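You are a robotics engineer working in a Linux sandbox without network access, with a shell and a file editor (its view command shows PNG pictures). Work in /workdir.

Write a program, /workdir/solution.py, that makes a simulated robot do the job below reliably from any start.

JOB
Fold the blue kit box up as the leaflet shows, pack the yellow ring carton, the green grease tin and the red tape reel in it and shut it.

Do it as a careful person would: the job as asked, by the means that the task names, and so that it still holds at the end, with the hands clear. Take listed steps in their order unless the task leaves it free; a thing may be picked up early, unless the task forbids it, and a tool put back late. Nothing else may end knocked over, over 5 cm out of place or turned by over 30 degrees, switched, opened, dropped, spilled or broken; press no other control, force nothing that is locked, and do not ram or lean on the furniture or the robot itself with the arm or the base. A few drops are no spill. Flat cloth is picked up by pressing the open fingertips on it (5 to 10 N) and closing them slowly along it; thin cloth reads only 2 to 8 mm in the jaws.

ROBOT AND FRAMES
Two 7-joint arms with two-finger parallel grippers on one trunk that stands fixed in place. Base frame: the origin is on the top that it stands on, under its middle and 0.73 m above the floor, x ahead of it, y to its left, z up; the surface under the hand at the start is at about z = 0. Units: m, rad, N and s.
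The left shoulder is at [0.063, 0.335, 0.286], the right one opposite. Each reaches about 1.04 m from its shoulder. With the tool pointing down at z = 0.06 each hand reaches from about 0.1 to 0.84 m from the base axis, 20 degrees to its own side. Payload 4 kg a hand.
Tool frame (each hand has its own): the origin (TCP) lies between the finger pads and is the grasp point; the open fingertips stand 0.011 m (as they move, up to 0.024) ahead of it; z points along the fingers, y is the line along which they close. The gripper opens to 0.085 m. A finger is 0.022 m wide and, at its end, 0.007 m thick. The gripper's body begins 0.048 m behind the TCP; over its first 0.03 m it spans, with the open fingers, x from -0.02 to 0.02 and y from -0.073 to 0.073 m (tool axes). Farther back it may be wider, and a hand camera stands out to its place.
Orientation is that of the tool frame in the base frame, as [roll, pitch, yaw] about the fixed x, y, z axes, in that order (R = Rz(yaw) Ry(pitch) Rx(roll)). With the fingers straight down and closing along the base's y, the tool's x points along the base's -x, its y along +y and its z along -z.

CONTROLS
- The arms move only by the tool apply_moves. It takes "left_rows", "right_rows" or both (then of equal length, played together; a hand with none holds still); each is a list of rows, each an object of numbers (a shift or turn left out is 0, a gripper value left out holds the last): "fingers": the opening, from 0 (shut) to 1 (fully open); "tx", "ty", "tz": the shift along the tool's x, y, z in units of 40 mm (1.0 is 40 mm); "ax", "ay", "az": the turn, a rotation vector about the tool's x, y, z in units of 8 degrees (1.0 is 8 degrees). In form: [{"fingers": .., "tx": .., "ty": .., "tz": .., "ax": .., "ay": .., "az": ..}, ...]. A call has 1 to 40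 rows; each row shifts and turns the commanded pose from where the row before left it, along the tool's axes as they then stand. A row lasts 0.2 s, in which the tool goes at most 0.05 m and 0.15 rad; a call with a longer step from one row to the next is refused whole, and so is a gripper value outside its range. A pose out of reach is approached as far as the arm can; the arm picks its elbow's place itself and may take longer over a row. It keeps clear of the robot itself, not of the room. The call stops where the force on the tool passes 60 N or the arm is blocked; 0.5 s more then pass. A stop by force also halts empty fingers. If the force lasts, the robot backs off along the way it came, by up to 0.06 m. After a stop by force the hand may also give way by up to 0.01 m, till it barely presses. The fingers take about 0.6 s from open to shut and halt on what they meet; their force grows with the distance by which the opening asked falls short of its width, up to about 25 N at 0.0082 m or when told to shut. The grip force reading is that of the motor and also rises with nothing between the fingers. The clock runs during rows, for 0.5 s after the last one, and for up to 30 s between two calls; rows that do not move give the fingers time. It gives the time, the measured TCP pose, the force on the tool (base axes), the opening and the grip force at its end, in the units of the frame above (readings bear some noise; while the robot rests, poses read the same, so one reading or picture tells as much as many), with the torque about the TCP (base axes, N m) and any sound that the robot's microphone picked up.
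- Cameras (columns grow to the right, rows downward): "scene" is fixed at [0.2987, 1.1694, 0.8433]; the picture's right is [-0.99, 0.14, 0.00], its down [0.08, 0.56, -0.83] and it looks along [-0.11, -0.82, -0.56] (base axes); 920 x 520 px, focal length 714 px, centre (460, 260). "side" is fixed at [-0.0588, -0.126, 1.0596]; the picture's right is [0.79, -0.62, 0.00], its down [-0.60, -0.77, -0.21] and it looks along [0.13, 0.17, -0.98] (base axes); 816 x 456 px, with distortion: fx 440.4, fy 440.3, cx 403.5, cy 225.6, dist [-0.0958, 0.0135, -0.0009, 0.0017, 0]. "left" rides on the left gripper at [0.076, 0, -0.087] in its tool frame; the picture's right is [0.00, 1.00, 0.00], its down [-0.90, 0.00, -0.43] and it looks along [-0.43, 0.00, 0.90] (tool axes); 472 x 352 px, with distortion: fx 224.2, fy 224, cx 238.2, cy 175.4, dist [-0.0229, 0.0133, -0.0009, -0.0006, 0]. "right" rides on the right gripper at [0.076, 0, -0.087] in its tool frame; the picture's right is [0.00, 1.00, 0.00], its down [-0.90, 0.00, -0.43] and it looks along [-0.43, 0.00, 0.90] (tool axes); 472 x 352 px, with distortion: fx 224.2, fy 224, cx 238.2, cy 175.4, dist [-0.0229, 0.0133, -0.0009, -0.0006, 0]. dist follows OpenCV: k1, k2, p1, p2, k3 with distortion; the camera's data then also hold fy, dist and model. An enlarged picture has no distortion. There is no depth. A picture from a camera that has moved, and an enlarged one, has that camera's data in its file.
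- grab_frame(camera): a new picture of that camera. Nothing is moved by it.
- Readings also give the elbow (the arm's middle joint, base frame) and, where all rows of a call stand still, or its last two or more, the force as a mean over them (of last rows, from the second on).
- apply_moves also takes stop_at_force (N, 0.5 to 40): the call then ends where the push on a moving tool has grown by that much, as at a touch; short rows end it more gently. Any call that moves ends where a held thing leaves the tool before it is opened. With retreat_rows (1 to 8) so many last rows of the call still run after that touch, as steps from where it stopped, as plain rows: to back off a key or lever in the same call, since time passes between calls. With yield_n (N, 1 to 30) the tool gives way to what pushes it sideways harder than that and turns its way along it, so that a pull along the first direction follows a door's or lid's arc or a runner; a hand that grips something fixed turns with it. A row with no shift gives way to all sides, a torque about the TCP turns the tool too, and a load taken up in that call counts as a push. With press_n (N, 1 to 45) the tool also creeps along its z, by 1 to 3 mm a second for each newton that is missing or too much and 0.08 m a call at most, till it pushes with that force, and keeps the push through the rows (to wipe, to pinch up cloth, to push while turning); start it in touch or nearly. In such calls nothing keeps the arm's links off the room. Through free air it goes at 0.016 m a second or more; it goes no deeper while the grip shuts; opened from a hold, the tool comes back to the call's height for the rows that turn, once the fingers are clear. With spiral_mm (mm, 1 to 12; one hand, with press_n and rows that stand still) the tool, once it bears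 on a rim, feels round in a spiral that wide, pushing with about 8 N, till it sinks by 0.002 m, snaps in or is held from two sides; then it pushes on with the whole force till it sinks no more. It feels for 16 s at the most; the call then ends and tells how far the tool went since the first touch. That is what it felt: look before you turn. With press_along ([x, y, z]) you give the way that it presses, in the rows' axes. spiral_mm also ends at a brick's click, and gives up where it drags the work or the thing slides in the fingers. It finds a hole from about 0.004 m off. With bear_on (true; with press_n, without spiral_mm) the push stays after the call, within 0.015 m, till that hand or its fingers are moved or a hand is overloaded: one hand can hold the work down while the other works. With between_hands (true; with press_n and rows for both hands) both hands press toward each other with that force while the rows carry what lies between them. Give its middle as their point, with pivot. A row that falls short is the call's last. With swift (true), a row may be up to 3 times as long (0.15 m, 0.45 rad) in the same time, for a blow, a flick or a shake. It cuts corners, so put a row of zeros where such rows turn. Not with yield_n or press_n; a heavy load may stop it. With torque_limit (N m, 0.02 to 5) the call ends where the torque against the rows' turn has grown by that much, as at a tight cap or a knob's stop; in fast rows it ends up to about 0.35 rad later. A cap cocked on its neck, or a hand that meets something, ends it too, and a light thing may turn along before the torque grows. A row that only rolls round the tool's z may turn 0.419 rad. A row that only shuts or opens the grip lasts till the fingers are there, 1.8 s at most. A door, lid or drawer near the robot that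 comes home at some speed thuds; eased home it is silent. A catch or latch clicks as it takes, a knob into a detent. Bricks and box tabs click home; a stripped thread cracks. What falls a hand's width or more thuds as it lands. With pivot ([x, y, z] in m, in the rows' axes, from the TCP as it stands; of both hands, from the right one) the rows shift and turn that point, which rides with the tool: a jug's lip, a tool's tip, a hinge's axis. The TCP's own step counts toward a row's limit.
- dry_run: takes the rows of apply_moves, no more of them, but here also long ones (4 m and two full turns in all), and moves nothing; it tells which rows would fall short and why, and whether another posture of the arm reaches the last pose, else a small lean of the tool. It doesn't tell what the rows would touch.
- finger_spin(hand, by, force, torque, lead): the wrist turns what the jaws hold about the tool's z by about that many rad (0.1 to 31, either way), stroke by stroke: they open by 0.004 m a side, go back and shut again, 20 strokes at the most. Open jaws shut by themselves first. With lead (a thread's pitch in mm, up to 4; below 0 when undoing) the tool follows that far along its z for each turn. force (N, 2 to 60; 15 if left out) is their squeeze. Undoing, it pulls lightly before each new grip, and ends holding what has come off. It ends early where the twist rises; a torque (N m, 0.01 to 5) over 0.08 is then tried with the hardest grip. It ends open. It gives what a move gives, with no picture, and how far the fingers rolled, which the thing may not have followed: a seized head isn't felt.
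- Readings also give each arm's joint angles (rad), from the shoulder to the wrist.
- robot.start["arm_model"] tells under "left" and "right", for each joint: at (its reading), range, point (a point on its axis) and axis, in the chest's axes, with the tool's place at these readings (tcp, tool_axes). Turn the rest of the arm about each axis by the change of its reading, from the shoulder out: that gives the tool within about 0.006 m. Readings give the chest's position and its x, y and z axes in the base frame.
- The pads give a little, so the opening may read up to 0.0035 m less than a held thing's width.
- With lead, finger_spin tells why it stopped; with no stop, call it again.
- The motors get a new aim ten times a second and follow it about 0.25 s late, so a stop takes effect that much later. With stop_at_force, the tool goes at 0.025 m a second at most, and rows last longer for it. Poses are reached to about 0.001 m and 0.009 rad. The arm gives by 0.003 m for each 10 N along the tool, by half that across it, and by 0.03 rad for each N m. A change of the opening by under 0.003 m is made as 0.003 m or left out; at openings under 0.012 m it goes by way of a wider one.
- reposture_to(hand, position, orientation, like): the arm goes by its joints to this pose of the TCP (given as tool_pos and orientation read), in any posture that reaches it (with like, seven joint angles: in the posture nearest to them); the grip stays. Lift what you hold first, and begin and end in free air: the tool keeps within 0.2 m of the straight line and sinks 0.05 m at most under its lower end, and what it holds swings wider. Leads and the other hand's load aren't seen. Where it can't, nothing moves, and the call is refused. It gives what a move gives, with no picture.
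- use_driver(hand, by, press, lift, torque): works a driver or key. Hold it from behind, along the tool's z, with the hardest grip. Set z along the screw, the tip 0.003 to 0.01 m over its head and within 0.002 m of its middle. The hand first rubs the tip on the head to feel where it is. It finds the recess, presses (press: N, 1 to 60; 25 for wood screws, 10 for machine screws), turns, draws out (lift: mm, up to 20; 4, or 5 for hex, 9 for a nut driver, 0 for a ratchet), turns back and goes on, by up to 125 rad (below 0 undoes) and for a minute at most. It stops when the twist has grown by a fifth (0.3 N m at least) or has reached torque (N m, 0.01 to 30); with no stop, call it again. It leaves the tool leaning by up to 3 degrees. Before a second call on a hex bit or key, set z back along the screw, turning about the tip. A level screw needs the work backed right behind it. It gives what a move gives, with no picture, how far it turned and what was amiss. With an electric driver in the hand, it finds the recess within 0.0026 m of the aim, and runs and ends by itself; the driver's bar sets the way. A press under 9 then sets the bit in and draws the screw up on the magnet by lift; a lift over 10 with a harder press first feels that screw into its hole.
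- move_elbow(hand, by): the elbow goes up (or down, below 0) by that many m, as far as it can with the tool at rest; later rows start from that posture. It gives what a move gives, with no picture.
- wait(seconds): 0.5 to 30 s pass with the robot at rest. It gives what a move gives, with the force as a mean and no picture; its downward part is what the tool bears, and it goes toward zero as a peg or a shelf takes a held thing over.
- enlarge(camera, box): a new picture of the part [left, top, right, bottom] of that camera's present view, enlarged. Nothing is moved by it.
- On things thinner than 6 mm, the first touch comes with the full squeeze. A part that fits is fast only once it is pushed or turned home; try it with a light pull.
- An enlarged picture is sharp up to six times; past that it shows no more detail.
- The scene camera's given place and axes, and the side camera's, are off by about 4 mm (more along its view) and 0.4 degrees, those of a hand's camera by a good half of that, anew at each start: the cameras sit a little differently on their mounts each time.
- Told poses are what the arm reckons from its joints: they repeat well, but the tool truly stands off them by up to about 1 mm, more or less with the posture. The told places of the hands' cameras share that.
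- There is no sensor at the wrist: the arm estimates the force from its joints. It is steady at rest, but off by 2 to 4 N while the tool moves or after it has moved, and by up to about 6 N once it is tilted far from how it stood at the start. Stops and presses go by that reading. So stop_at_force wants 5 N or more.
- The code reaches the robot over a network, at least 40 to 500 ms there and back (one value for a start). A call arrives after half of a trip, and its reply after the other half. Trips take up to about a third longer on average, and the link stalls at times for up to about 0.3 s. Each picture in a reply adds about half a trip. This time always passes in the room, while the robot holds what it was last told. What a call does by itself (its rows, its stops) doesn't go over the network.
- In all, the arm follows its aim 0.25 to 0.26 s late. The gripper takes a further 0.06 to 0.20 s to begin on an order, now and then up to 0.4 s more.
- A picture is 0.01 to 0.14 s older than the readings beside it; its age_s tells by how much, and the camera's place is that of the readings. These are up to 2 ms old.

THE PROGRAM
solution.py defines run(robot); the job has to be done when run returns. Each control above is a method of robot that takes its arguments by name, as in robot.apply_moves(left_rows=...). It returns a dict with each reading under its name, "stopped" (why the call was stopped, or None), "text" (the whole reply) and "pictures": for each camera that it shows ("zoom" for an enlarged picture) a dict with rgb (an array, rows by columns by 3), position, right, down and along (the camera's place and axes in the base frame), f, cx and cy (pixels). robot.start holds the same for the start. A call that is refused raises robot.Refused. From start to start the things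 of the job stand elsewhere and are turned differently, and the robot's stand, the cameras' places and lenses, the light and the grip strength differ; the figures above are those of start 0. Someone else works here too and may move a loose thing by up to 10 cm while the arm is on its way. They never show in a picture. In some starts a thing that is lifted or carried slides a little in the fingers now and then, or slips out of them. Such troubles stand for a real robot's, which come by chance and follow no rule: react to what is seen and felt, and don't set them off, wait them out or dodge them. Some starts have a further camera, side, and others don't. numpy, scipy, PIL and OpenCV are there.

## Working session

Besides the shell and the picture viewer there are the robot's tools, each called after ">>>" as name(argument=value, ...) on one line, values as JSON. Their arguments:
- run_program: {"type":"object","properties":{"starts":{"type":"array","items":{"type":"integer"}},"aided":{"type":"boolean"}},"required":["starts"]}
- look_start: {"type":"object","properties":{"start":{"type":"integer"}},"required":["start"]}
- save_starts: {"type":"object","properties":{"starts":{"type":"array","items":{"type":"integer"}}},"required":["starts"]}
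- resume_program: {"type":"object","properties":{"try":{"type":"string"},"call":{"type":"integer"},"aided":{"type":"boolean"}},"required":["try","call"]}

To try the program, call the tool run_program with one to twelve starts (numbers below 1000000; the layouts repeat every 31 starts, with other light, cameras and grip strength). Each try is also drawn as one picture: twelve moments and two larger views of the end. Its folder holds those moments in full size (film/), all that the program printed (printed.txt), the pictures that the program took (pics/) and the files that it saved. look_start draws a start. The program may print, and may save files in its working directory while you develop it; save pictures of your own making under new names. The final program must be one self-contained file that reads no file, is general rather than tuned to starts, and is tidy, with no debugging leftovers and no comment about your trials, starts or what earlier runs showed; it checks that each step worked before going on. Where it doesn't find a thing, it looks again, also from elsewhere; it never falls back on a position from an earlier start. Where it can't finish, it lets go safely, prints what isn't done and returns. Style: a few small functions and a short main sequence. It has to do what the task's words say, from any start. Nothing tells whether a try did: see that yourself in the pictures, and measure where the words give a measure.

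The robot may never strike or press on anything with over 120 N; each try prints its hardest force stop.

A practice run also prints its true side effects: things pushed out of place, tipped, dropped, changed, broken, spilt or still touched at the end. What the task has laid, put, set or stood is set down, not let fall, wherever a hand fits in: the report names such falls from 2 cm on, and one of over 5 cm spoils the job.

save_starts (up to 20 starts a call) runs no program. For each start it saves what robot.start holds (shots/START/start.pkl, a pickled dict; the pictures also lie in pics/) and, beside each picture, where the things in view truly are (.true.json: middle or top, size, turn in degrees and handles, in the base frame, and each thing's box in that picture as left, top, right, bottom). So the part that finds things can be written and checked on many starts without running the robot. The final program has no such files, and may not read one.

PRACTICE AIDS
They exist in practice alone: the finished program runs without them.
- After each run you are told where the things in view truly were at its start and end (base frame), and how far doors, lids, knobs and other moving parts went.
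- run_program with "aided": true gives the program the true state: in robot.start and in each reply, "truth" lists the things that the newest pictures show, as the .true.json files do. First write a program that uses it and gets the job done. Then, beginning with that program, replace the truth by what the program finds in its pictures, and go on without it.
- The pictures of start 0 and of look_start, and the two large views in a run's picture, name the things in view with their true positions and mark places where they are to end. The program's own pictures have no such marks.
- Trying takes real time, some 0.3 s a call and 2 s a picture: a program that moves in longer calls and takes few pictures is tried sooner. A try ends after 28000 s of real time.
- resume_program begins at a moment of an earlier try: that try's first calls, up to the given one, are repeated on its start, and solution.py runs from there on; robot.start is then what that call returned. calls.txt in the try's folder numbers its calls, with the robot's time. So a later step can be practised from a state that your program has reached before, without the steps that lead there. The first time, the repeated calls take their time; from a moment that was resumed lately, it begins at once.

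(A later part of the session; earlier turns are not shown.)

>>> run_program(starts=[179,180,181,182,183,184,185,188,196,197,206], aided=true)

```text
start 179: the program ran to its end; ended at 891 s after 428 calls; force stops 0; side effects: none; picture: runs/125_start179/film.png
truly, at the start (base frame, m): blue kit box middle [0.149, -0.158, 0.002], turned 164.0 degrees; yellow ring carton middle [-0.005, 0.222, 0.009], turned 54.0 degrees; blue kit box inside top [0.148, -0.16, 0.003], turned 164.0 degrees; green grease tin middle [0.133, -0.552, 0.009], turned -173.0 degrees; red tape reel middle [0.292, -0.361, 0.009], turned -136.0 degrees; blue kit box left front ear middle [0.273, -0.087, 0.002], turned to 0.0 degrees (shut 90.0, open 0.0); leaflet middle [0.471, -0.248, 0.133], turned -91.0 degrees; blue kit box inner wall middle [0.188, -0.017, 0.002], turned to 0.0 degrees (shut 90.0, open 0.0); blue kit box wall top middle [0.182, -0.039, 0.002], turned to 0.0 degrees (shut 90.0, open 0.0); blue kit box front wall middle [0.176, -0.061, 0.002], turned to -0.0 degrees (shut 90.0, open 0.0); blue kit box left side middle [0.246, -0.185, 0.002], turned to 0.0 degrees (shut 90.0, open 0.0); blue kit box left lid wing middle [0.183, -0.375, 0.002], turned to 0.0 degrees (shut 90.0, open 0.0); blue kit box left back ear middle [0.219, -0.282, 0.002], turned to 0.0 degrees (shut 90.0, open 0.0); blue kit box right front ear middle [0.079, -0.032, 0.002], turned to 0.0 degrees (shut 90.0, open 0.0)
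truly, at the end (base frame, m): blue kit box middle [0.292, 0.272, 0.002], turned -176.0 degrees; yellow ring carton middle [0.293, 0.232, 0.012], turned -176.0 degrees; blue kit box inside top [0.292, 0.27, 0.003], turned -176.0 degrees; green grease tin middle [0.32, 0.299, 0.012], turned 65.0 degrees; leaflet middle [0.471, -0.248, 0.133], turned -91.0 degrees; white wheel adapter middle [0.245, 0.45, 0.03], turned -20.0 degrees; leaflet middle [0.464, 0.73, 0.133], turned -90.0 degrees; blue kit box wall top middle [0.287, 0.35, 0.04], turned to 94.6 degrees (shut 90.0, open 0.0); blue kit box front wall middle [0.287, 0.353, 0.021], turned to 89.3 degrees (shut 90.0, open 0.0); blue kit box lid flap middle [0.287, 0.342, 0.025], turned to 85.9 degrees (shut 90.0, open 0.0); blue kit box inner wall middle [0.287, 0.346, 0.021], turned to 84.3 degrees (shut 90.0, open 0.0)
truly, parts that move: blue kit box left front ear turns from 90 (shut) to 0 (open) degrees: 0 at the start, -38.5 to 90 on the way, 89.5 at the end; blue kit box inner wall turns from 90 (shut) to 0 (open) degrees: 0 at the start, 0 to 103.1 on the way, 84.3 at the end; blue kit box wall top turns from 90 (shut) to 0 (open) degrees: 0 at the start, 0 to 95 on the way, 94.6 at the end; blue kit box front wall turns from 90 (shut) to 0 (open) degrees: -0 at the start, -0.1 to 90.7 on the way, 89.3 at the end; blue kit box left side turns from 90 (shut) to 0 (open) degrees: 0 at the start, 0 to 143.8 on the way, 90.1 at the end; blue kit box left lid wing turns from 90 (shut) to 0 (open) degrees: 0 at the start, 0 to 165.6 on the way, 99.4 at the end; blue kit box left back ear turns from 90 (shut) to 0 (open) degrees: 0 at the start, -38.5 to 90.1 on the way, 89.3 at the end; blue kit box right front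 ear turns from 90 (shut) to 0 (open) degrees: 0 at the start, -40.6 to 90 on the way, 89.5 at the end
[26] ls L17/0>88   [52] move L4/12 [62] rs R9/6>89   [80] lfe L5/7>87,89   [93] rbe R6/9>92,90   [105] rfe L7/13>89,90  >89,90   [124] move R2/12 [132] lbe L6/12>88,89   [146] move L1/15 [156] fw L8/8>89,95,84  clicks2 [181] llw L13/3>12 mv5  [202] llw L11/3>100   [222] move R3/13 [230] rlw R7/5>91   [249] lf R16/-1>56   [267] bw R16/2 ! x 290/293;>24,0   [280] set carton L33/3 !LOST x 290/293; [303] pack carton R3/12 Trouble: the ring carton is not in the fingers
[331] pack carton L5/14 [351] pack tin R9/11 [377] pack reel R4/13 [398] shut L9/13 ! lf 70/86; ! lf 70/86; The box is folded, packed and shut.
end 891s cpu 82

start 180: the program ran to its end; ended at 688 s after 352 calls; force stops 0; side effects: none; picture: runs/125_start180/film.png
truly, at the start (base frame, m): blue kit box middle [0.206, 0.097, 0.002], turned -176.0 degrees; yellow ring carton middle [0.313, 0.296, 0.009], turned 131.0 degrees; blue kit box inside top [0.206, 0.095, 0.003], turned -176.0 degrees; green grease tin middle [0.039, -0.106, 0.009], turned 51.0 degrees; red tape reel middle [0.37, -0.202, 0.009], turned -33.0 degrees; leaflet middle [0.528, 0.028, 0.133], turned -90.0 degrees; blue kit box left lid wing middle [0.309, -0.097, 0.002], turned to 0.0 degrees (shut 90.0, open 0.0); blue kit box left back ear middle [0.312, 0.003, 0.002], turned to 0.0 degrees (shut 90.0, open 0.0); blue kit box lid middle [0.218, -0.1, 0.002], turned to 0.0 degrees (shut 90.0, open 0.0); blue kit box lid flap middle [0.223, -0.191, 0.002], turned to 0.0 degrees (shut 90.0, open 0.0); blue kit box back wall middle [0.212, -0.004, 0.002], turned to -0.0 degrees (shut 90.0, open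 0.0); blue kit box left side middle [0.307, 0.103, 0.002], turned to 0.0 degrees (shut 90.0, open 0.0); blue kit box right lid wing middle [0.126, -0.108, 0.002], turned to 0.0 degrees (shut 90.0, open 0.0); white wheel adapter middle [0.295, 0.65, 0.03], turned -20.0 degrees; blue kit box left front ear middle [0.3, 0.205, 0.002], turned to 0.0 degrees (shut 90.0, open 0.0); blue kit box right back ear middle [0.111, -0.009, 0.002], turned to 0.0 degrees (shut 90.0, open 0.0)
truly, at the end (base frame, m): blue kit box middle [0.329, 0.217, 0.002], turned 169.0 degrees; yellow ring carton middle [0.318, 0.178, 0.012], turned 170.0 degrees; blue kit box inside top [0.328, 0.216, 0.003], turned 169.0 degrees; green grease tin middle [0.356, 0.234, 0.012], turned -36.0 degrees; red tape reel middle [0.294, 0.246, 0.012], turned -45.0 degrees; blue kit box wall top middle [0.343, 0.295, 0.04], turned to 93.7 degrees (shut 90.0, open 0.0); blue kit box left front ear middle [0.4, 0.284, 0.021], turned to 89.5 degrees (shut 90.0, open 0.0); blue kit box front wall middle [0.344, 0.298, 0.021], turned to 89.2 degrees (shut 90.0, open 0.0); blue kit box lid flap middle [0.342, 0.287, 0.025], turned to 86.0 degrees (shut 90.0, open 0.0); white wheel adapter middle [0.295, 0.65, 0.03], turned -20.0 degrees; blue kit box inner wall middle [0.343, 0.291, 0.021], turned to 85.2 degrees (shut 90.0, open 0.0); blue kit box right front ear middle [0.287, 0.305, 0.02], turned to 89.5 degrees (shut 90.0, open 0.0); blue kit box lid middle [0.327, 0.21, 0.041], turned to 93.2 degrees (shut 90.0, open 0.0)
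truly, parts that move: blue kit box left lid wing turns from 90 (shut) to 0 (open) degrees: 0 at the start, 0 to 164.5 on the way, 91.6 at the end; blue kit box left back ear turns from 90 (shut) to 0 (open) degrees: 0 at the start, -39.8 to 90 on the way, 89.2 at the end; blue kit box lid turns from 90 (shut) to 0 (open) degrees: 0 at the start, -0.3 to 93.2 on the way, 93.2 at the end; blue kit box lid flap turns from 90 (shut) to 0 (open) degrees: 0 at the start, 0 to 104.9 on the way, 86 at the end; blue kit box back wall turns from 90 (shut) to 0 (open) degrees: -0 at the start, -0.3 to 90.7 on the way, 86.8 at the end; blue kit box left side turns from 90 (shut) to 0 (open) degrees: 0 at the start, 0 to 147.9 on the way, 89.6 at the end; blue kit box right lid wing turns from 90 (shut) to 0 (open) degrees: 0 at the start, 0 to 166.5 on the way, 96.4 at the end; blue kit box left front ear turns from 90 (shut) to 0 (open) degrees: 0 at the start, -39.8 to 92.8 on the way, 89.5 at the end
[24] ls R10/10>90   [47] move L3/13 [55] rs L9/5>90   [74] lfe L5/13>88,90   [88] rfe L7/6>90,90   [104] rbe L13/9>87,91   [116] move R5/15 [125] lbe R4/13>85,90   [138] fw L6/6>89,94,85  clicks2 [161] llw R10/11>92   [184] move R3/13 [193] rlw L8/8>97   [214] move L4/12 [222] lf L6/12>53   [241] bw R10/12>25,0   [256] pack carton R3/12 [274] pack tin L11/9 [293] pack reel R8/10 *leaflet moved 902* [313] move R3/11 [322] shut L7/13 ! lf 70/86; The box is folded, packed and shut.
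end 688s cpu 74

start 181: the program ran to its end; ended at 1014 s after 416 calls; force stops 0; side effects: none; picture: runs/125_start181/film.png
truly, at the start (base frame, m): blue kit box middle [0.05, -0.165, 0.002], turned 5.0 degrees; yellow ring carton middle [0.173, -0.435, 0.009], turned 96.0 degrees; blue kit box inside top [0.05, -0.164, 0.003], turned 5.0 degrees; green grease tin middle [0.072, 0.201, 0.009], turned 55.0 degrees; red tape reel middle [0.229, 0.181, 0.009], turned 151.0 degrees
truly, at the end (base frame, m): blue kit box middle [0.216, -0.443, 0.002], turned -1.0 degrees; yellow ring carton middle [0.217, -0.403, 0.012], turned 179.0 degrees; blue kit box inside top [0.216, -0.441, 0.003], turned -1.0 degrees; green grease tin middle [0.185, -0.469, 0.012], turned 166.0 degrees; red tape reel middle [0.244, -0.469, 0.012], turned 172.0 degrees; blue kit box wall top middle [0.215, -0.521, 0.041], turned to 86.1 degrees (shut 90.0, open 0.0); blue kit box right front ear middle [0.272, -0.523, 0.021], turned to 89.5 degrees (shut 90.0, open 0.0); blue kit box lid flap middle [0.215, -0.513, 0.025], turned to 85.9 degrees (shut 90.0, open 0.0); blue kit box lid middle [0.217, -0.436, 0.04], turned to 93.3 degrees (shut 90.0, open 0.0); blue kit box right lid wing middle [0.292, -0.44, 0.026], turned to 96.8 degrees (shut 90.0, open 0.0); blue kit box inner wall middle [0.215, -0.518, 0.022], turned to 92.8 degrees (shut 90.0, open 0.0); blue kit box front wall middle [0.215, -0.525, 0.021], turned to 89.2 degrees (shut 90.0, open 0.0); blue kit box right side middle [0.298, -0.445, 0.021], turned to 89.0 degrees (shut 90.0, open 0.0); blue kit box left front ear middle [0.157, -0.52, 0.021], turned to 89.5 degrees (shut 90.0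, open 0.0); blue kit box right back ear middle [0.278, -0.366, 0.021], turned to 89.2 degrees (shut 90.0, open 0.0); blue kit box left lid wing middle [0.141, -0.436, 0.026], turned to 95.5 degrees (shut 90.0, open 0.0)
truly, parts that move: blue kit box right back ear turns from 90 (shut) to 0 (open) degrees: 0 at the start, -41.1 to 90.2 on the way, 89.2 at the end; blue kit box right lid wing turns from 90 (shut) to 0 (open) degrees: 0 at the start, 0 to 166.8 on the way, 96.8 at the end; blue kit box right side turns from 90 (shut) to 0 (open) degrees: 0 at the start, 0 to 146.2 on the way, 89 at the end; blue kit box lid turns from 90 (shut) to 0 (open) degrees: 0 at the start, -0.4 to 93.3 on the way, 93.3 at the end; blue kit box back wall turns from 90 (shut) to 0 (open) degrees: -0 at the start, -0.3 to 90.7 on the way, 86.8 at the end; blue kit box lid flap turns from 90 (shut) to 0 (open) degrees: 0 at the start, 0 to 101.7 on the way, 85.9 at the end; blue kit box left lid wing turns from 90 (shut) to 0 (open) degrees: 0 at the start, 0 to 165.9 on the way, 95.5 at the end; blue kit box right front ear turns from 90 (shut) to 0 (open) degrees: 0 at the start, -41.1 to 90 on the way, 89.5 at the end
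NOSIDE [25] rs L14/3 (drift 115 short 1 @29)>90   [48] move L4/12 (drift 113 short 1 @51) [59] set reel L7/14 [74] ls L21/-1>90   [91] rbe L4/12>89,90  >89,90   [109] rfe R5/13>85,90   [122] lbe L18/0>93,89   [137] move R1/16 [146] lfe L13/7>88,90   [158] set carton R12/14 [175] set carton R9/15 [190] move L3/13 ! lbe 74/92; [198] fw L17/1 ! lbe 75/92;>89,86,93  clicks2 [223] move R3/11 [231] rlw L7/8>98   [248] move R3/15 [257] llw L9/4>96   [275] lf L4/13>52   [294] move R2/14 [302] bw L4/14>27,1   [315] pack carton R3/14 [336] pack tin R7/12 [357] pack reel R6/8 [378] move L7/12 [387] shut R13/0 ! lf 70/86; The box is folded, packed and shut.
end 1014s cpu 149

start 182: the program ran to its end; ended at 787 s after 358 calls; force stops 0; side effects: none; picture: runs/125_start182/film.png
truly, at the start (base frame, m): blue kit box middle [0.237, 0.023, 0.002], turned -167.0 degrees; yellow ring carton middle [0.102, 0.21, 0.009], turned 123.0 degrees; blue kit box inside top [0.238, 0.021, 0.003], turned -167.0 degrees; green grease tin middle [0.216, -0.367, 0.009], turned -156.0 degrees; red tape reel middle [0.073, -0.136, 0.009], turned -157.0 degrees; leaflet middle [0.489, -0.011, 0.133], turned -86.0 degrees; blue kit box left front ear middle [0.312, 0.146, 0.002], turned to 0.0 degrees (shut 90.0, open 0.0); blue kit box left side middle [0.336, 0.046, 0.002], turned to 0.0 degrees (shut 90.0, open 0.0); blue kit box lid flap middle [0.304, -0.258, 0.002], turned to 0.0 degrees (shut 90.0, open 0.0); blue kit box left lid wing middle [0.372, -0.15, 0.002], turned to 0.0 degrees (shut 90.0, open 0.0); blue kit box left back ear middle [0.358, -0.052, 0.002], turned to 0.0 degrees (shut 90.0, open 0.0); blue kit box lid middle [0.283, -0.169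, 0.002], turned to 0.0 degrees (shut 90.0, open 0.0); blue kit box front wall middle [0.214, 0.122, 0.002], turned to -0.0 degrees (shut 90.0, open 0.0); blue kit box wall top middle [0.209, 0.144, 0.002], turned to 0.0 degrees (shut 90.0, open 0.0); blue kit box inner wall middle [0.203, 0.166, 0.002], turned to 0.0 degrees (shut 90.0, open 0.0); blue kit box right lid wing middle [0.194, -0.193, 0.002], turned to 0.0 degrees (shut 90.0, open 0.0)
truly, at the end (base frame, m): blue kit box middle [0.263, 0.251, 0.002], turned -175.0 degrees; yellow ring carton middle [0.263, 0.211, 0.012], turned -176.0 degrees; blue kit box inside top [0.263, 0.249, 0.003], turned -175.0 degrees; green grease tin middle [0.289, 0.273, 0.012], turned -11.0 degrees; red tape reel middle [0.225, 0.266, 0.012], turned -169.0 degrees; blue kit box left front ear middle [0.314, 0.334, 0.021], turned to 89.5 degrees (shut 90.0, open 0.0); blue kit box wall top middle [0.257, 0.329, 0.04], turned to 93.5 degrees (shut 90.0, open 0.0); blue kit box left lid wing middle [0.339, 0.252, 0.026], turned to 93.7 degrees (shut 90.0, open 0.0); blue kit box left side middle [0.345, 0.257, 0.021], turned to 89.5 degrees (shut 90.0, open 0.0); blue kit box lid flap middle [0.258, 0.321, 0.025], turned to 85.9 degrees (shut 90.0, open 0.0); blue kit box lid middle [0.264, 0.244, 0.041], turned to 93.2 degrees (shut 90.0, open 0.0); blue kit box front wall middle [0.257, 0.332, 0.021], turned to 89.2 degrees (shut 90.0, open 0.0); blue kit box inner wall middle [0.257, 0.325, 0.021], turned to 85.5 degrees (shut 90.0, open 0.0); blue kit box left back ear middle [0.329, 0.177, 0.021], turned to 89.2 degrees (shut 90.0, open 0.0); blue kit box right front ear middle [0.2, 0.324, 0.021], turned to 89.5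 degrees (shut 90.0, open 0.0); blue kit box back wall middle [0.27, 0.168, 0.021], turned to 86.7 degrees (shut 90.0, open 0.0)
truly, parts that move: blue kit box left front ear turns from 90 (shut) to 0 (open) degrees: 0 at the start, -40.8 to 91.1 on the way, 89.5 at the end; blue kit box left side turns from 90 (shut) to 0 (open) degrees: 0 at the start, 0 to 146.2 on the way, 89.5 at the end; blue kit box lid flap turns from 90 (shut) to 0 (open) degrees: 0 at the start, 0 to 96.5 on the way, 85.9 at the end; blue kit box left lid wing turns from 90 (shut) to 0 (open) degrees: 0 at the start, 0 to 162.5 on the way, 93.7 at the end; blue kit box left back ear turns from 90 (shut) to 0 (open) degrees: 0 at the start, -40.8 to 90.1 on the way, 89.2 at the end; blue kit box lid turns from 90 (shut) to 0 (open) degrees: 0 at the start, -0.6 to 93.2 on the way, 93.2 at the end; blue kit box front wall turns from 90 (shut) to 0 (open) degrees: -0 at the start, -0 to 90.8 on the way, 89.2 at the end; blue kit box wall top turns from 90 (shut) to 0 (open) degrees: 0 at the start, 0 to 93.7 on the way, 93.5 at the end
NOSIDE [19] move L2/13 [27] rs L9/8>90   [46] ls L17/-2>90   [65] lfe L7/10>90,90   [79] lbe L6/10>89,90   [91] rbe R6/14>91,90   [105] rfe L12/6>89,90   [117] set tin R6/14 [132] move L3/12 [141] fw L6/6>89,94,85  clicks2 [164] llw R8/12>94   [186] move L3/12 [194] rlw L5/10>97   [211] move R15/12 [223] lf R5/13>54   [243] move R6/12 [251] bw R4/15>25,0   [264] pack carton R4/12 [282] pack tin R3/13 [301] pack reel L6/7 [321] move R4/12 [330] shut L10/9 ! lf 70/86; ! lf 70/86; The box is folded, packed and shut.
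end 787s cpu 94

start 183: the program ran to its end; ended at 843 s after 363 calls; force stops 0; side effects: none; picture: runs/125_start183/film.png
truly, at the start (base frame, m): blue kit box middle [0.227, 0.173, 0.002], turned 142.0 degrees; yellow ring carton middle [0.248, 0.41, 0.009], turned 31.0 degrees; blue kit box inside top [0.226, 0.172, 0.003], turned 142.0 degrees; green grease tin middle [0.206, -0.302, 0.009], turned -118.0 degrees; red tape reel middle [0.075, -0.23, 0.009], turned -105.0 degrees; leaflet middle [0.492, 0.118, 0.133], turned -86.0 degrees; blue kit box left back ear middle [0.244, 0.032, 0.002], turned to 0.0 degrees (shut 90.0, open 0.0); blue kit box left side middle [0.307, 0.111, 0.002], turned to -0.0 degrees (shut 90.0, open 0.0); blue kit box left lid wing middle [0.176, -0.04, 0.002], turned to 0.0 degrees (shut 90.0, open 0.0); blue kit box left front ear middle [0.37, 0.192, 0.002], turned to 0.0 degrees (shut 90.0, open 0.0); blue kit box back wall middle [0.165, 0.094, 0.002], turned to -0.0 degrees (shut 90.0, open 0.0); blue kit box inner wall middle [0.318, 0.289, 0.002], turned to 0.0 degrees (shut 90.0, open 0.0); blue kit box wall top middle [0.304, 0.271, 0.002], turned to 0.0 degrees (shut 90.0, open 0.0); blue kit box lid middle [0.105, 0.018, 0.002], turned to 0.0 degrees (shut 90.0, open 0.0); white wheel adapter middle [0.295, 0.7, 0.03], turned -20.0 degrees; blue kit box front wall middle [0.29, 0.253, 0.002], turned to 0.0 degrees (shut 90.0, open 0.0)
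truly, at the end (base frame, m): blue kit box middle [0.261, 0.425, 0.002], turned -171.0 degrees; yellow ring carton middle [0.267, 0.387, 0.012], turned 8.0 degrees; blue kit box inside top [0.262, 0.424, 0.003], turned -171.0 degrees; green grease tin middle [0.278, 0.457, 0.012], turned -138.0 degrees; red tape reel middle [0.216, 0.448, 0.012], turned 175.0 degrees; blue kit box left lid wing middle [0.337, 0.432, 0.026], turned to 95.9 degrees (shut 90.0, open 0.0); blue kit box left side middle [0.342, 0.438, 0.021], turned to 89.4 degrees (shut 90.0, open 0.0); blue kit box left back ear middle [0.332, 0.357, 0.021], turned to 89.2 degrees (shut 90.0, open 0.0); blue kit box lid middle [0.263, 0.418, 0.041], turned to 93.2 degrees (shut 90.0, open 0.0); blue kit box left front ear middle [0.306, 0.512, 0.021], turned to 89.5 degrees (shut 90.0, open 0.0); leaflet middle [0.492, 0.118, 0.133], turned -86.0 degrees; blue kit box back wall middle [0.274, 0.344, 0.021], turned to 86.7 degrees (shut 90.0, open 0.0); blue kit box wall top middle [0.25, 0.503, 0.04], turned to 93.3 degrees (shut 90.0, open 0.0); blue kit box lid flap middle [0.251, 0.495, 0.025], turned to 85.9 degrees (shut 90.0, open 0.0); blue kit box inner wall middle [0.25, 0.499, 0.021], turned to 85.7 degrees (shut 90.0, open 0.0); blue kit box front wall middle [0.249, 0.506, 0.021], turned to 89.2 degrees (shut 90.0, open 0.0)
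truly, parts that move: blue kit box left back ear turns from 90 (shut) to 0 (open) degrees: 0 at the start, -36.8 to 90.1 on the way, 89.2 at the end; blue kit box left side turns from 90 (shut) to 0 (open) degrees: -0 at the start, -0 to 143.2 on the way, 89.4 at the end; blue kit box left lid wing turns from 90 (shut) to 0 (open) degrees: 0 at the start, 0 to 164.6 on the way, 95.9 at the end; blue kit box left front ear turns from 90 (shut) to 0 (open) degrees: 0 at the start, -36.8 to 91.1 on the way, 89.5 at the end; blue kit box back wall turns from 90 (shut) to 0 (open) degrees: -0 at the start, -0.2 to 90.6 on the way, 86.7 at the end; blue kit box inner wall turns from 90 (shut) to 0 (open) degrees: 0 at the start, 0 to 101.1 on the way, 85.7 at the end; blue kit box wall top turns from 90 (shut) to 0 (open) degrees: 0 at the start, 0 to 93.6 on the way, 93.3 at the end; blue kit box lid turns from 90 (shut) to 0 (open) degrees: 0 at the start, -0.5 to 93.2 on the way, 93.2 at the end
NOSIDE [24] ls L20/-1>88   [49] move L1/17 [57] rs R11/4>90   [76] lfe L9/2>88,88   [89] lbe L8/0>88,88   [101] rbe R12/3>91,91   [116] rfe R15/6>87,91   [127] move L7/1 [136] fw L6/7>89,94,85  clicks2 [161] move L3/11 [170] llw R10/5>4 mv6  [191] llw R9/6>96   [214] move R2/12 [222] rlw L8/5>94   [242] lf R7/5>59   [260] bw R7/12>25,0   [273] pack carton L2/14 [289] pack tin R8/7 [308] pack reel L10/9 [329] move L3/15 [336] shut L8/11 The box is folded, packed and shut.
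end 843s cpu 80

start 184: the program ran to its end; ended at 778 s after 400 calls; force stops 0; side effects: none; picture: runs/125_start184/film.png
truly, at the start (base frame, m): blue kit box middle [0.18, 0.131, 0.002], turned 144.0 degrees; yellow ring carton middle [0.146, 0.541, 0.009], turned -122.0 degrees; blue kit box inside top [0.179, 0.13, 0.003], turned 144.0 degrees; green grease tin middle [0.087, -0.238, 0.009], turned -158.0 degrees; red tape reel middle [0.26, -0.116, 0.009], turned 80.0 degrees; leaflet middle [0.515, 0.261, 0.133], turned -87.0 degrees; blue kit box left side middle [0.262, 0.072, 0.002], turned to 0.0 degrees (shut 90.0, open 0.0); blue kit box left front ear middle [0.322, 0.155, 0.002], turned to 0.0 degrees (shut 90.0, open 0.0); blue kit box left back ear middle [0.202, -0.009, 0.002], turned to 0.0 degrees (shut 90.0, open 0.0); blue kit box left lid wing middle [0.136, -0.084, 0.002], turned to 0.0 degrees (shut 90.0, open 0.0); blue kit box front wall middle [0.24, 0.213, 0.002], turned to -0.0 degrees (shut 90.0, open 0.0); blue kit box back wall middle [0.12, 0.049, 0.002], turned to -0.0 degrees (shut 90.0, open 0.0); blue kit box inner wall middle [0.266, 0.25, 0.002], turned to 0.0 degrees (shut 90.0, open 0.0); blue kit box wall top middle [0.253, 0.232, 0.002], turned to 0.0 degrees (shut 90.0, open 0.0); blue kit box lid middle [0.064, -0.028, 0.002], turned to 0.0 degrees (shut 90.0, open 0.0)
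truly, at the end (base frame, m): blue kit box middle [0.283, 0.184, 0.002], turned -177.0 degrees; yellow ring carton middle [0.285, 0.145, 0.012], turned -177.0 degrees; blue kit box inside top [0.283, 0.183, 0.003], turned -177.0 degrees; green grease tin middle [0.298, 0.199, 0.012], turned -143.0 degrees; red tape reel middle [0.237, 0.2, 0.012], turned -18.0 degrees; white wheel adapter middle [0.295, 0.8, 0.03], turned -20.0 degrees
truly, parts that move: blue kit box left side turns from 90 (shut) to 0 (open) degrees: 0 at the start, 0 to 156.6 on the way, 91 at the end; blue kit box left front ear turns from 90 (shut) to 0 (open) degrees: 0 at the start, -61.8 to 93.8 on the way, 89.5 at the end; blue kit box left back ear turns from 90 (shut) to 0 (open) degrees: 0 at the start, -61.8 to 90.1 on the way, 89.3 at the end; blue kit box left lid wing turns from 90 (shut) to 0 (open) degrees: 0 at the start, 0 to 167 on the way, 97 at the end; blue kit box front wall turns from 90 (shut) to 0 (open) degrees: -0 at the start, -0 to 90.8 on the way, 89.2 at the end; blue kit box back wall turns from 90 (shut) to 0 (open) degrees: -0 at the start, -0.2 to 90.7 on the way, 86.8 at the end; blue kit box inner wall turns from 90 (shut) to 0 (open) degrees: 0 at the start, 0 to 107.5 on the way, 89.3 at the end; blue kit box wall top turns from 90 (shut) to 0 (open) degrees: 0 at the start, 0 to 89.9 on the way, 89.7 at the end
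NOSIDE [22] ls L11/7>66   [41] ls L10/4>95   [56] set reel R6/14 [71] move R3/13 [80] rs R5/10>90   [96] rbe R3/11>91,90   [109] rfe R7/9>85,90   [120] lfe L11/0>89,92   [134] move L2/13 [142] lbe R4/9>90,92   [154] fw L9/0>52,54,62  clicks0 [178] fw L4/12>89,90,89  clicks2 [194] llw R11/3>5   [217] llw R12/4>97   [239] move R3/13 [250] rlw L7/7>94   [270] lf R8/7>57   [289] bw R4/13>25,-0   [302] pack carton L2/13 <315 perform12 l[289,147,51]F[0,0,0] r[274,9,195]F[1,0,1]> Trouble: stopped in row 5 (left hand): the held thing left the tool; the commanded pose is now the measured one
[329] pack tin L11/7 [348] pack reel R7/12 [368] shut L9/13 ! lf 70/86; The box is folded, packed and shut.
end 778s cpu 70

start 185: the program ran to its end; ended at 693 s after 352 calls; force stops 0; side effects: none; picture: runs/125_start185/film.png
truly, at the start (base frame, m): blue kit box middle [0.243, 0.266, 0.002], turned 152.0 degrees; yellow ring carton middle [0.208, 0.552, 0.009], turned -59.0 degrees; blue kit box inside top [0.242, 0.264, 0.003], turned 152.0 degrees; green grease tin middle [0.208, -0.167, 0.009], turned -93.0 degrees; red tape reel middle [0.127, -0.168, 0.009], turned -44.0 degrees; leaflet middle [0.49, 0.121, 0.133], turned -91.0 degrees; blue kit box left lid wing middle [0.231, 0.046, 0.002], turned to 0.0 degrees (shut 90.0, open 0.0); blue kit box left back ear middle [0.286, 0.13, 0.002], turned to 0.0 degrees (shut 90.0, open 0.0); blue kit box inner wall middle [0.311, 0.396, 0.002], turned to 0.0 degrees (shut 90.0, open 0.0); blue kit box wall top middle [0.3, 0.376, 0.002], turned to 0.0 degrees (shut 90.0, open 0.0); blue kit box left front ear middle [0.38, 0.31, 0.002], turned to 0.0 degrees (shut 90.0, open 0.0); blue kit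 box left side middle [0.332, 0.219, 0.002], turned to 0.0 degrees (shut 90.0, open 0.0); blue kit box front wall middle [0.29, 0.355, 0.002], turned to -0.0 degrees (shut 90.0, open 0.0); blue kit box lid middle [0.151, 0.091, 0.002], turned to 0.0 degrees (shut 90.0, open 0.0); blue kit box back wall middle [0.196, 0.176, 0.002], turned to -0.0 degrees (shut 90.0, open 0.0); white wheel adapter middle [0.295, 0.8, 0.03], turned -20.0 degrees
truly, at the end (base frame, m): blue kit box middle [0.268, 0.221, 0.002], turned 174.0 degrees; yellow ring carton middle [0.264, 0.18, 0.012], turned 174.0 degrees; blue kit box inside top [0.268, 0.219, 0.003], turned 174.0 degrees; green grease tin middle [0.298, 0.241, 0.012], turned -171.0 degrees; red tape reel middle [0.234, 0.246, 0.012], turned -164.0 degrees; white wheel adapter middle [0.295, 0.8, 0.03], turned -20.0 degrees
truly, parts that move: blue kit box left lid wing turns from 90 (shut) to 0 (open) degrees: 0 at the start, 0 to 164.3 on the way, 93.4 at the end; blue kit box left back ear turns from 90 (shut) to 0 (open) degrees: 0 at the start, -37.7 to 90.2 on the way, 89.2 at the end; blue kit box inner wall turns from 90 (shut) to 0 (open) degrees: 0 at the start, 0 to 105.2 on the way, 84.3 at the end; blue kit box wall top turns from 90 (shut) to 0 (open) degrees: 0 at the start, 0 to 94.9 on the way, 94.7 at the end; blue kit box left front ear turns from 90 (shut) to 0 (open) degrees: 0 at the start, -37.7 to 90 on the way, 89.5 at the end; blue kit box left side turns from 90 (shut) to 0 (open) degrees: 0 at the start, 0 to 144.6 on the way, 89.8 at the end; blue kit box front wall turns from 90 (shut) to 0 (open) degrees: -0 at the start, -0 to 90.7 on the way, 89.3 at the end; blue kit box lid turns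 from 90 (shut) to 0 (open) degrees: 0 at the start, -0.5 to 93.4 on the way, 93.4 at the end
[32] ls L19/-1>88   [54] move R8/4 [62] rs L11/5>90   [81] rfe L8/9>88,91   [94] lbe R10/6>90,88   [107] rbe L16/11>84,91   [123] move L6/7 *leaflet moved 3* [132] lfe L3/13>88,88   [146] move R6/12 [156] fw L7/9>89,95,84  clicks2 [181] rlw R7/7>94   [199] move R5/12 [206] llw L8/6>93   [225] lf R6/12>57   [245] move L7/13 [253] bw R6/12 (drift 118 short 1 @254)>26,0   [265] pack carton L4/15 [286] pack tin L4/8 [306] pack reel R4/12 [326] shut L11/13 ! lf 70/86; The box is folded, packed and shut.
end 693s cpu 76

start 188: the program ran to its end; ended at 1112 s after 444 calls; force stops 0; side effects: none; picture: runs/125_start188/film.png
truly, at the start (base frame, m): blue kit box middle [0.107, -0.17, 0.002], turned 164.0 degrees; yellow ring carton middle [0.179, 0.061, 0.009], turned -179.0 degrees; blue kit box inside top [0.107, -0.171, 0.003], turned 164.0 degrees; green grease tin middle [0.151, -0.65, 0.009], turned 105.0 degrees; red tape reel middle [0.276, -0.556, 0.009], turned -164.0 degrees; leaflet middle [0.436, -0.208, 0.133], turned -87.0 degrees; blue kit box left front ear middle [0.232, -0.099, 0.002], turned to 0.0 degrees (shut 90.0, open 0.0); blue kit box left side middle [0.205, -0.197, 0.002], turned to 0.0 degrees (shut 90.0, open 0.0); blue kit box inner wall middle [0.147, -0.028, 0.002], turned to 0.0 degrees (shut 90.0, open 0.0); blue kit box wall top middle [0.141, -0.05, 0.002], turned to 0.0 degrees (shut 90.0, open 0.0); blue kit box front wall middle [0.135, -0.072, 0.002], turned to -0.0 degrees (shut 90.0, open 0.0); blue kit box left lid wing middle [0.141, -0.387, 0.002], turned to 0.0 degrees (shut 90.0, open 0.0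); blue kit box left back ear middle [0.177, -0.294, 0.002], turned to 0.0 degrees (shut 90.0, open 0.0)
truly, at the end (base frame, m): blue kit box middle [0.252, 0.119, 0.002], turned 77.0 degrees; yellow ring carton middle [0.213, 0.129, 0.012], turned 77.0 degrees; blue kit box inside top [0.25, 0.119, 0.003], turned 77.0 degrees; green grease tin middle [0.267, 0.088, 0.012], turned 16.0 degrees; red tape reel middle [0.278, 0.147, 0.012], turned 112.0 degrees; leaflet middle [0.436, -0.208, 0.133], turned -87.0 degrees; leaflet middle [0.464, 0.63, 0.133], turned -90.0 degrees; white wheel adapter middle [0.245, 0.35, 0.03], turned -20.0 degrees
truly, parts that move: blue kit box left front ear turns from 90 (shut) to 0 (open) degrees: 0 at the start, -38.7 to 92.3 on the way, 89.5 at the end; blue kit box left side turns from 90 (shut) to 0 (open) degrees: 0 at the start, 0 to 143.8 on the way, 90.4 at the end; blue kit box inner wall turns from 90 (shut) to 0 (open) degrees: 0 at the start, 0 to 109.7 on the way, 84.7 at the end; blue kit box wall top turns from 90 (shut) to 0 (open) degrees: 0 at the start, 0 to 94.7 on the way, 94.3 at the end; blue kit box front wall turns from 90 (shut) to 0 (open) degrees: -0 at the start, -0 to 90.8 on the way, 89.3 at the end; blue kit box left lid wing turns from 90 (shut) to 0 (open) degrees: 0 at the start, 0 to 169.7 on the way, 96.8 at the end; blue kit box left back ear turns from 90 (shut) to 0 (open) degrees: 0 at the start, -38.8 to 90.1 on the way, 89.3 at the end; blue kit box lid flap turns from 90 (shut) to 0 (open) degrees: 0 at the start, 0 to 99.7 on the way, 85.6 at the end
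[23] ls L20/1 (drift 139 short 1 @29)>89   [47] set carton L9/13 [65] move L9/3 [74] rs R11/9>90   [93] lfe L5/11>90,89   [106] rfe L10/13>94,88 mv5  [119] rbe R16/0>90,90   [130] move R2/12 [138] lbe R4/13>89,89   [150] fw L8/0>89,95,84  clicks2 [172] move L9/2 [180] rlw L10/5>98 mv6  [200] llw R13/3>97   [221] set carton R12/12 [244] move R16/8 (drift 127 short 1 @247) [254] move L2/15 [262] lf R8/7>55   [283] bw R3/12>26,0   [294] pack carton R4/13  *leaflet moved 838*Trouble: the ring carton is not in the fingers
 (drift 137 short 1 @316)[332] pack carton R2/13 [354] pack tin R4/12 [382] pack reel R9/6 *leaflet moved 838* [403] move R4/10 [411] shut R35/-1 The box is folded, packed and shut.
end 1112s cpu 126

start 196: the program ran to its end; ended at 998 s after 442 calls; force stops 0; side effects: none; picture: runs/125_start196/film.png
truly, at the start (base frame, m): blue kit box middle [0.138, 0.168, 0.002], turned 6.0 degrees; yellow ring carton middle [0.131, -0.155, 0.009], turned 42.0 degrees; blue kit box inside top [0.137, 0.17, 0.003], turned 6.0 degrees; green grease tin middle [0.247, 0.491, 0.009], turned -49.0 degrees; red tape reel middle [0.133, 0.536, 0.009], turned -20.0 degrees; blue kit box right front ear middle [0.249, 0.077, 0.002], turned to 0.0 degrees (shut 90.0, open 0.0); blue kit box right side middle [0.238, 0.179, 0.002], turned to 0.0 degrees (shut 90.0, open 0.0); blue kit box wall top middle [0.151, 0.044, 0.002], turned to 0.0 degrees (shut 90.0, open 0.0); blue kit box inner wall middle [0.154, 0.022, 0.002], turned to 0.0 degrees (shut 90.0, open 0.0); blue kit box front wall middle [0.149, 0.067, 0.002], turned to -0.0 degrees (shut 90.0, open 0.0); blue kit box right lid wing middle [0.207, 0.377, 0.002], turned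 to 0.0 degrees (shut 90.0, open 0.0); blue kit box right back ear middle [0.227, 0.279, 0.002], turned to 0.0 degrees (shut 90.0, open 0.0); blue kit box lid flap middle [0.105, 0.455, 0.002], turned to 0.0 degrees (shut 90.0, open 0.0); blue kit box left front ear middle [0.049, 0.055, 0.002], turned to 0.0 degrees (shut 90.0, open 0.0); blue kit box back wall middle [0.126, 0.268, 0.002], turned to -0.0 degrees (shut 90.0, open 0.0); blue kit box lid middle [0.116, 0.364, 0.002], turned to 0.0 degrees (shut 90.0, open 0.0)
truly, at the end (base frame, m): blue kit box middle [-0.049, -0.181, 0.002], turned -80.0 degrees; yellow ring carton middle [-0.006, -0.171, 0.012], turned -79.0 degrees; blue kit box inside top [-0.048, -0.18, 0.003], turned -80.0 degrees; green grease tin middle [-0.068, -0.15, 0.012], turned 179.0 degrees; red tape reel middle [-0.059, -0.215, 0.012], turned -152.0 degrees
truly, parts that move: blue kit box right front ear turns from 90 (shut) to 0 (open) degrees: 0 at the start, -52.7 to 92.6 on the way, 89.5 at the end; blue kit box right side turns from 90 (shut) to 0 (open) degrees: 0 at the start, 0 to 154.2 on the way, 90.5 at the end; blue kit box wall top turns from 90 (shut) to 0 (open) degrees: 0 at the start, 0 to 93.9 on the way, 93.4 at the end; blue kit box inner wall turns from 90 (shut) to 0 (open) degrees: 0 at the start, 0 to 98.6 on the way, 85.6 at the end; blue kit box front wall turns from 90 (shut) to 0 (open) degrees: -0 at the start, -0 to 90.8 on the way, 89.2 at the end; blue kit box right lid wing turns from 90 (shut) to 0 (open) degrees: 0 at the start, 0 to 167.4 on the way, 92.5 at the end; blue kit box right back ear turns from 90 (shut) to 0 (open) degrees: 0 at the start, -52.7 to 90 on the way, 89.3 at the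 end; blue kit box lid flap turns from 90 (shut) to 0 (open) degrees: 0 at the start, 0 to 99.4 on the way, 85.9 at the end
NOSIDE [24] rs L18/1>91   [41] move R3/12 [49] ls R21/-1>89   [66] rbe L4/12>87,91   [78] rfe L4/11>90,91   [91] move L2/15 [101] lbe R14/5>90,90   [114] set carton L8/13 [135] move R3/13 [142] lfe R13/8>89,90   [156] move R3/12 [165] fw R5/11>89,94,85  clicks2 [188] move R4/11 [196] rlw L7/7>92   [216] llw R11/3>98   [233] move R3/13 [242] lf R13/0>52   [261] bw R16/5>25,1   [275] pack carton L2/14 [298] pack tin L4/13 [322] pack reel L9/4 [344] move L10/11 [355] shut R13/3 ! x 33/30; !LOST x 33/-129,y -169/-194,yaw -69/-82,bw 87/30; !LOST x 33/-129,y -169/-194,yaw -69/-82,bw 87/30; ! x -126/-129; [388] move R33/-1 ! x -125/-129; ! x -96/-100,lf 40/52; [397] move R33/-1 ! lf 40/52; ! l 12/5; [405] move R38/-2 [414] shut R25/-1 The box is folded, packed and shut.
end 998s cpu 180

start 197: the program ran to its end; ended at 668 s after 330 calls; force stops 0; side effects: none; picture: runs/125_start197/film.png
truly, at the start (base frame, m): blue kit box middle [0.229, 0.183, 0.002], turned 165.0 degrees; yellow ring carton middle [0.18, 0.537, 0.009], turned 111.0 degrees; blue kit box inside top [0.229, 0.181, 0.003], turned 165.0 degrees; green grease tin middle [0.291, -0.16, 0.009], turned -126.0 degrees; red tape reel middle [0.099, -0.174, 0.009], turned 41.0 degrees; blue kit box left back ear middle [0.3, 0.059, 0.002], turned to 0.0 degrees (shut 90.0, open 0.0); blue kit box left lid wing middle [0.266, -0.034, 0.002], turned to 0.0 degrees (shut 90.0, open 0.0); blue kit box left side middle [0.327, 0.156, 0.002], turned to 0.0 degrees (shut 90.0, open 0.0); blue kit box back wall middle [0.203, 0.085, 0.002], turned to -0.0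 degrees (shut 90.0, open 0.0); blue kit box lid middle [0.178, -0.008, 0.002], turned to 0.0 degrees (shut 90.0, open 0.0); leaflet middle [0.503, 0.247, 0.133], turned -87.0 degrees; blue kit box lid flap middle [0.154, -0.096, 0.002], turned to 0.0 degrees (shut 90.0, open 0.0); blue kit box left front ear middle [0.354, 0.255, 0.002], turned to 0.0 degrees (shut 90.0, open 0.0); white wheel adapter middle [0.295, 0.8, 0.03], turned -20.0 degrees; blue kit box right lid wing middle [0.089, 0.014, 0.002], turned to 0.0 degrees (shut 90.0, open 0.0); blue kit box right back ear middle [0.106, 0.112, 0.002], turned to 0.0 degrees (shut 90.0, open 0.0)
truly, at the end (base frame, m): blue kit box middle [0.299, 0.233, 0.002], turned 177.0 degrees; yellow ring carton middle [0.294, 0.193, 0.012], turned -2.0 degrees; blue kit box inside top [0.299, 0.232, 0.003], turned 177.0 degrees; green grease tin middle [0.319, 0.256, 0.012], turned -109.0 degrees; red tape reel middle [0.257, 0.258, 0.012], turned -19.0 degrees; white wheel adapter middle [0.295, 0.8, 0.03], turned -20.0 degrees
truly, parts that move: blue kit box left back ear turns from 90 (shut) to 0 (open) degrees: 0 at the start, -39.1 to 90.1 on the way, 89.3 at the end; blue kit box left lid wing turns from 90 (shut) to 0 (open) degrees: 0 at the start, 0 to 164.5 on the way, 95 at the end; blue kit box left side turns from 90 (shut) to 0 (open) degrees: 0 at the start, 0 to 147.3 on the way, 89.9 at the end; blue kit box back wall turns from 90 (shut) to 0 (open) degrees: -0 at the start, -0.2 to 90.6 on the way, 86.7 at the end; blue kit box lid turns from 90 (shut) to 0 (open) degrees: 0 at the start, -0.5 to 93 on the way, 93 at the end; blue kit box lid flap turns from 90 (shut) to 0 (open) degrees: 0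 at the start, 0 to 104.2 on the way, 86.1 at the end; blue kit box left front ear turns from 90 (shut) to 0 (open) degrees: 0 at the start, -39.1 to 94 on the way, 89.5 at the end; blue kit box right lid wing turns from 90 (shut) to 0 (open) degrees: 0 at the start, 0 to 166.9 on the way, 94.1 at the end
NOSIDE [25] ls L7/9>90   [45] move R4/10 [55] rs R9/9>90   [72] rbe R5/10>90,90   [84] lfe L8/6>83,90   [99] lbe R11/0>88,90   [112] move L3/14 [120] rfe L9/13>88,90   [135] move L6/6 [143] fw L10/9>89,95,84  clicks2 [167] llw R18/0>95   [187] move L6/2 [194] rlw R7/5>94 mv6  [214] lf R7/8>58   [232] bw R6/12>26,-0   [246] pack carton L2/14 [263] pack tin L8/7 [285] pack reel L7/12 [303] shut L9/11 ! lf 70/86; The box is folded, packed and shut.
end 668s cpu 65

start 206: the program ran to its end; ended at 747 s after 344 calls; force stops 0; side effects: none; picture: runs/125_start206/film.png
truly, at the start (base frame, m): blue kit box middle [0.339, -0.378, 0.002], turned 38.0 degrees; yellow ring carton middle [0.025, -0.197, 0.009], turned 168.0 degrees; blue kit box inside top [0.338, -0.377, 0.003], turned 38.0 degrees; green grease tin middle [0.485, -0.674, 0.009], turned 107.0 degrees; red tape reel middle [0.651, -0.417, 0.009], turned 97.0 degrees; leaflet middle [0.508, -0.1, 0.133], turned -42.0 degrees; blue kit box inner wall middle [0.43, -0.493, 0.002], turned to 0.0 degrees (shut 90.0, open 0.0); blue kit box wall top middle [0.416, -0.476, 0.002], turned to 0.0 degrees (shut 90.0, open 0.0); blue kit box front wall middle [0.402, -0.458, 0.002], turned to -0.0 degrees (shut 90.0, open 0.0); blue kit box left front ear middle [0.323, -0.521, 0.002], turned to 0.0 degrees (shut 90.0, open 0.0); blue kit box right front ear middle [0.482, -0.396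, 0.002], turned to 0.0 degrees (shut 90.0, open 0.0); blue kit box left side middle [0.26, -0.441, 0.002], turned to 0.0 degrees (shut 90.0, open 0.0); blue kit box right side middle [0.419, -0.316, 0.002], turned to 0.0 degrees (shut 90.0, open 0.0); blue kit box right back ear middle [0.356, -0.237, 0.002], turned to 0.0 degrees (shut 90.0, open 0.0); blue kit box right lid wing middle [0.288, -0.164, 0.002], turned to 0.0 degrees (shut 90.0, open 0.0); blue kit box back wall middle [0.277, -0.299, 0.002], turned to -0.0 degrees (shut 90.0, open 0.0)
truly, at the end (base frame, m): blue kit box middle [0.345, -0.421, 0.002], turned 12.0 degrees; yellow ring carton middle [0.337, -0.382, 0.012], turned -168.0 degrees; blue kit box inside top [0.344, -0.42, 0.003], turned 12.0 degrees; green grease tin middle [0.329, -0.446, 0.012], turned 45.0 degrees; red tape reel middle [0.383, -0.433, 0.012], turned 110.0 degrees; blue kit box wall top middle [0.361, -0.498, 0.04], turned to 91.7 degrees (shut 90.0, open 0.0); blue kit box lid flap middle [0.359, -0.49, 0.026], turned to 86.0 degrees (shut 90.0, open 0.0); blue kit box front wall middle [0.362, -0.501, 0.021], turned to 89.2 degrees (shut 90.0, open 0.0); blue kit box inner wall middle [0.36, -0.494, 0.021], turned to 87.2 degrees (shut 90.0, open 0.0); blue kit box left front ear middle [0.305, -0.51, 0.02], turned to 89.5 degrees (shut 90.0, open 0.0); blue kit box lid middle [0.343, -0.414, 0.041], turned to 93.1 degrees (shut 90.0, open 0.0); blue kit box left lid wing middle [0.27, -0.432, 0.026], turned to 97.4 degrees (shut 90.0, open 0.0); blue kit box left side middle [0.265, -0.438, 0.021], turned to 91.2 degrees (shut 90.0, open 0.0); blue kit box right lid wing middle [0.417, -0.401, 0.026], turned to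 96.9 degrees (shut 90.0, open 0.0); blue kit box right side middle [0.425, -0.404, 0.021], turned to 89.2 degrees (shut 90.0, open 0.0); blue kit box back wall middle [0.328, -0.34, 0.021], turned to 86.8 degrees (shut 90.0, open 0.0)
truly, parts that move: blue kit box inner wall turns from 90 (shut) to 0 (open) degrees: 0 at the start, 0 to 108 on the way, 87.2 at the end; blue kit box wall top turns from 90 (shut) to 0 (open) degrees: 0 at the start, 0 to 92 on the way, 91.7 at the end; blue kit box front wall turns from 90 (shut) to 0 (open) degrees: -0 at the start, -0 to 90.8 on the way, 89.2 at the end; blue kit box left front ear turns from 90 (shut) to 0 (open) degrees: 0 at the start, -63.1 to 91.3 on the way, 89.5 at the end; blue kit box right front ear turns from 90 (shut) to 0 (open) degrees: 0 at the start, -39.5 to 93.6 on the way, 89.5 at the end; blue kit box left side turns from 90 (shut) to 0 (open) degrees: 0 at the start, 0 to 157.1 on the way, 91.2 at the end; blue kit box right side turns from 90 (shut) to 0 (open) degrees: 0 at the start, 0 to 143.8 on the way, 89.2 at the end; blue kit box right back ear turns from 90 (shut) to 0 (open) degrees: 0 at the start, -39.5 to 90.1 on the way, 89.2 at the end
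[24] rs L14/7>89   [45] move L2/12 [53] ls R9/13>91   [70] lfe R5/11 ! ls 85/92;>89,92   [83] rbe L6/10>90,89   [96] rfe R7/11>94,89   [112] lbe R15/12>85,92   [128] fw R7/10>52,54,62  clicks0 [153] fw R4/12>89,92,87  clicks2 [171] rlw L7/9>98   [189] move R2/12 [197] llw R9/8>98   [213] lf L10/8>53   [231] move R4/11 [239] bw L5/9>27,0   [251] pack carton L13/-0 [269] pack tin R5/7 [288] pack reel R8/3 [309] move R2/15 [316] shut R10/9 ! lf 70/86; The box is folded, packed and shut.
end 747s cpu 75
```

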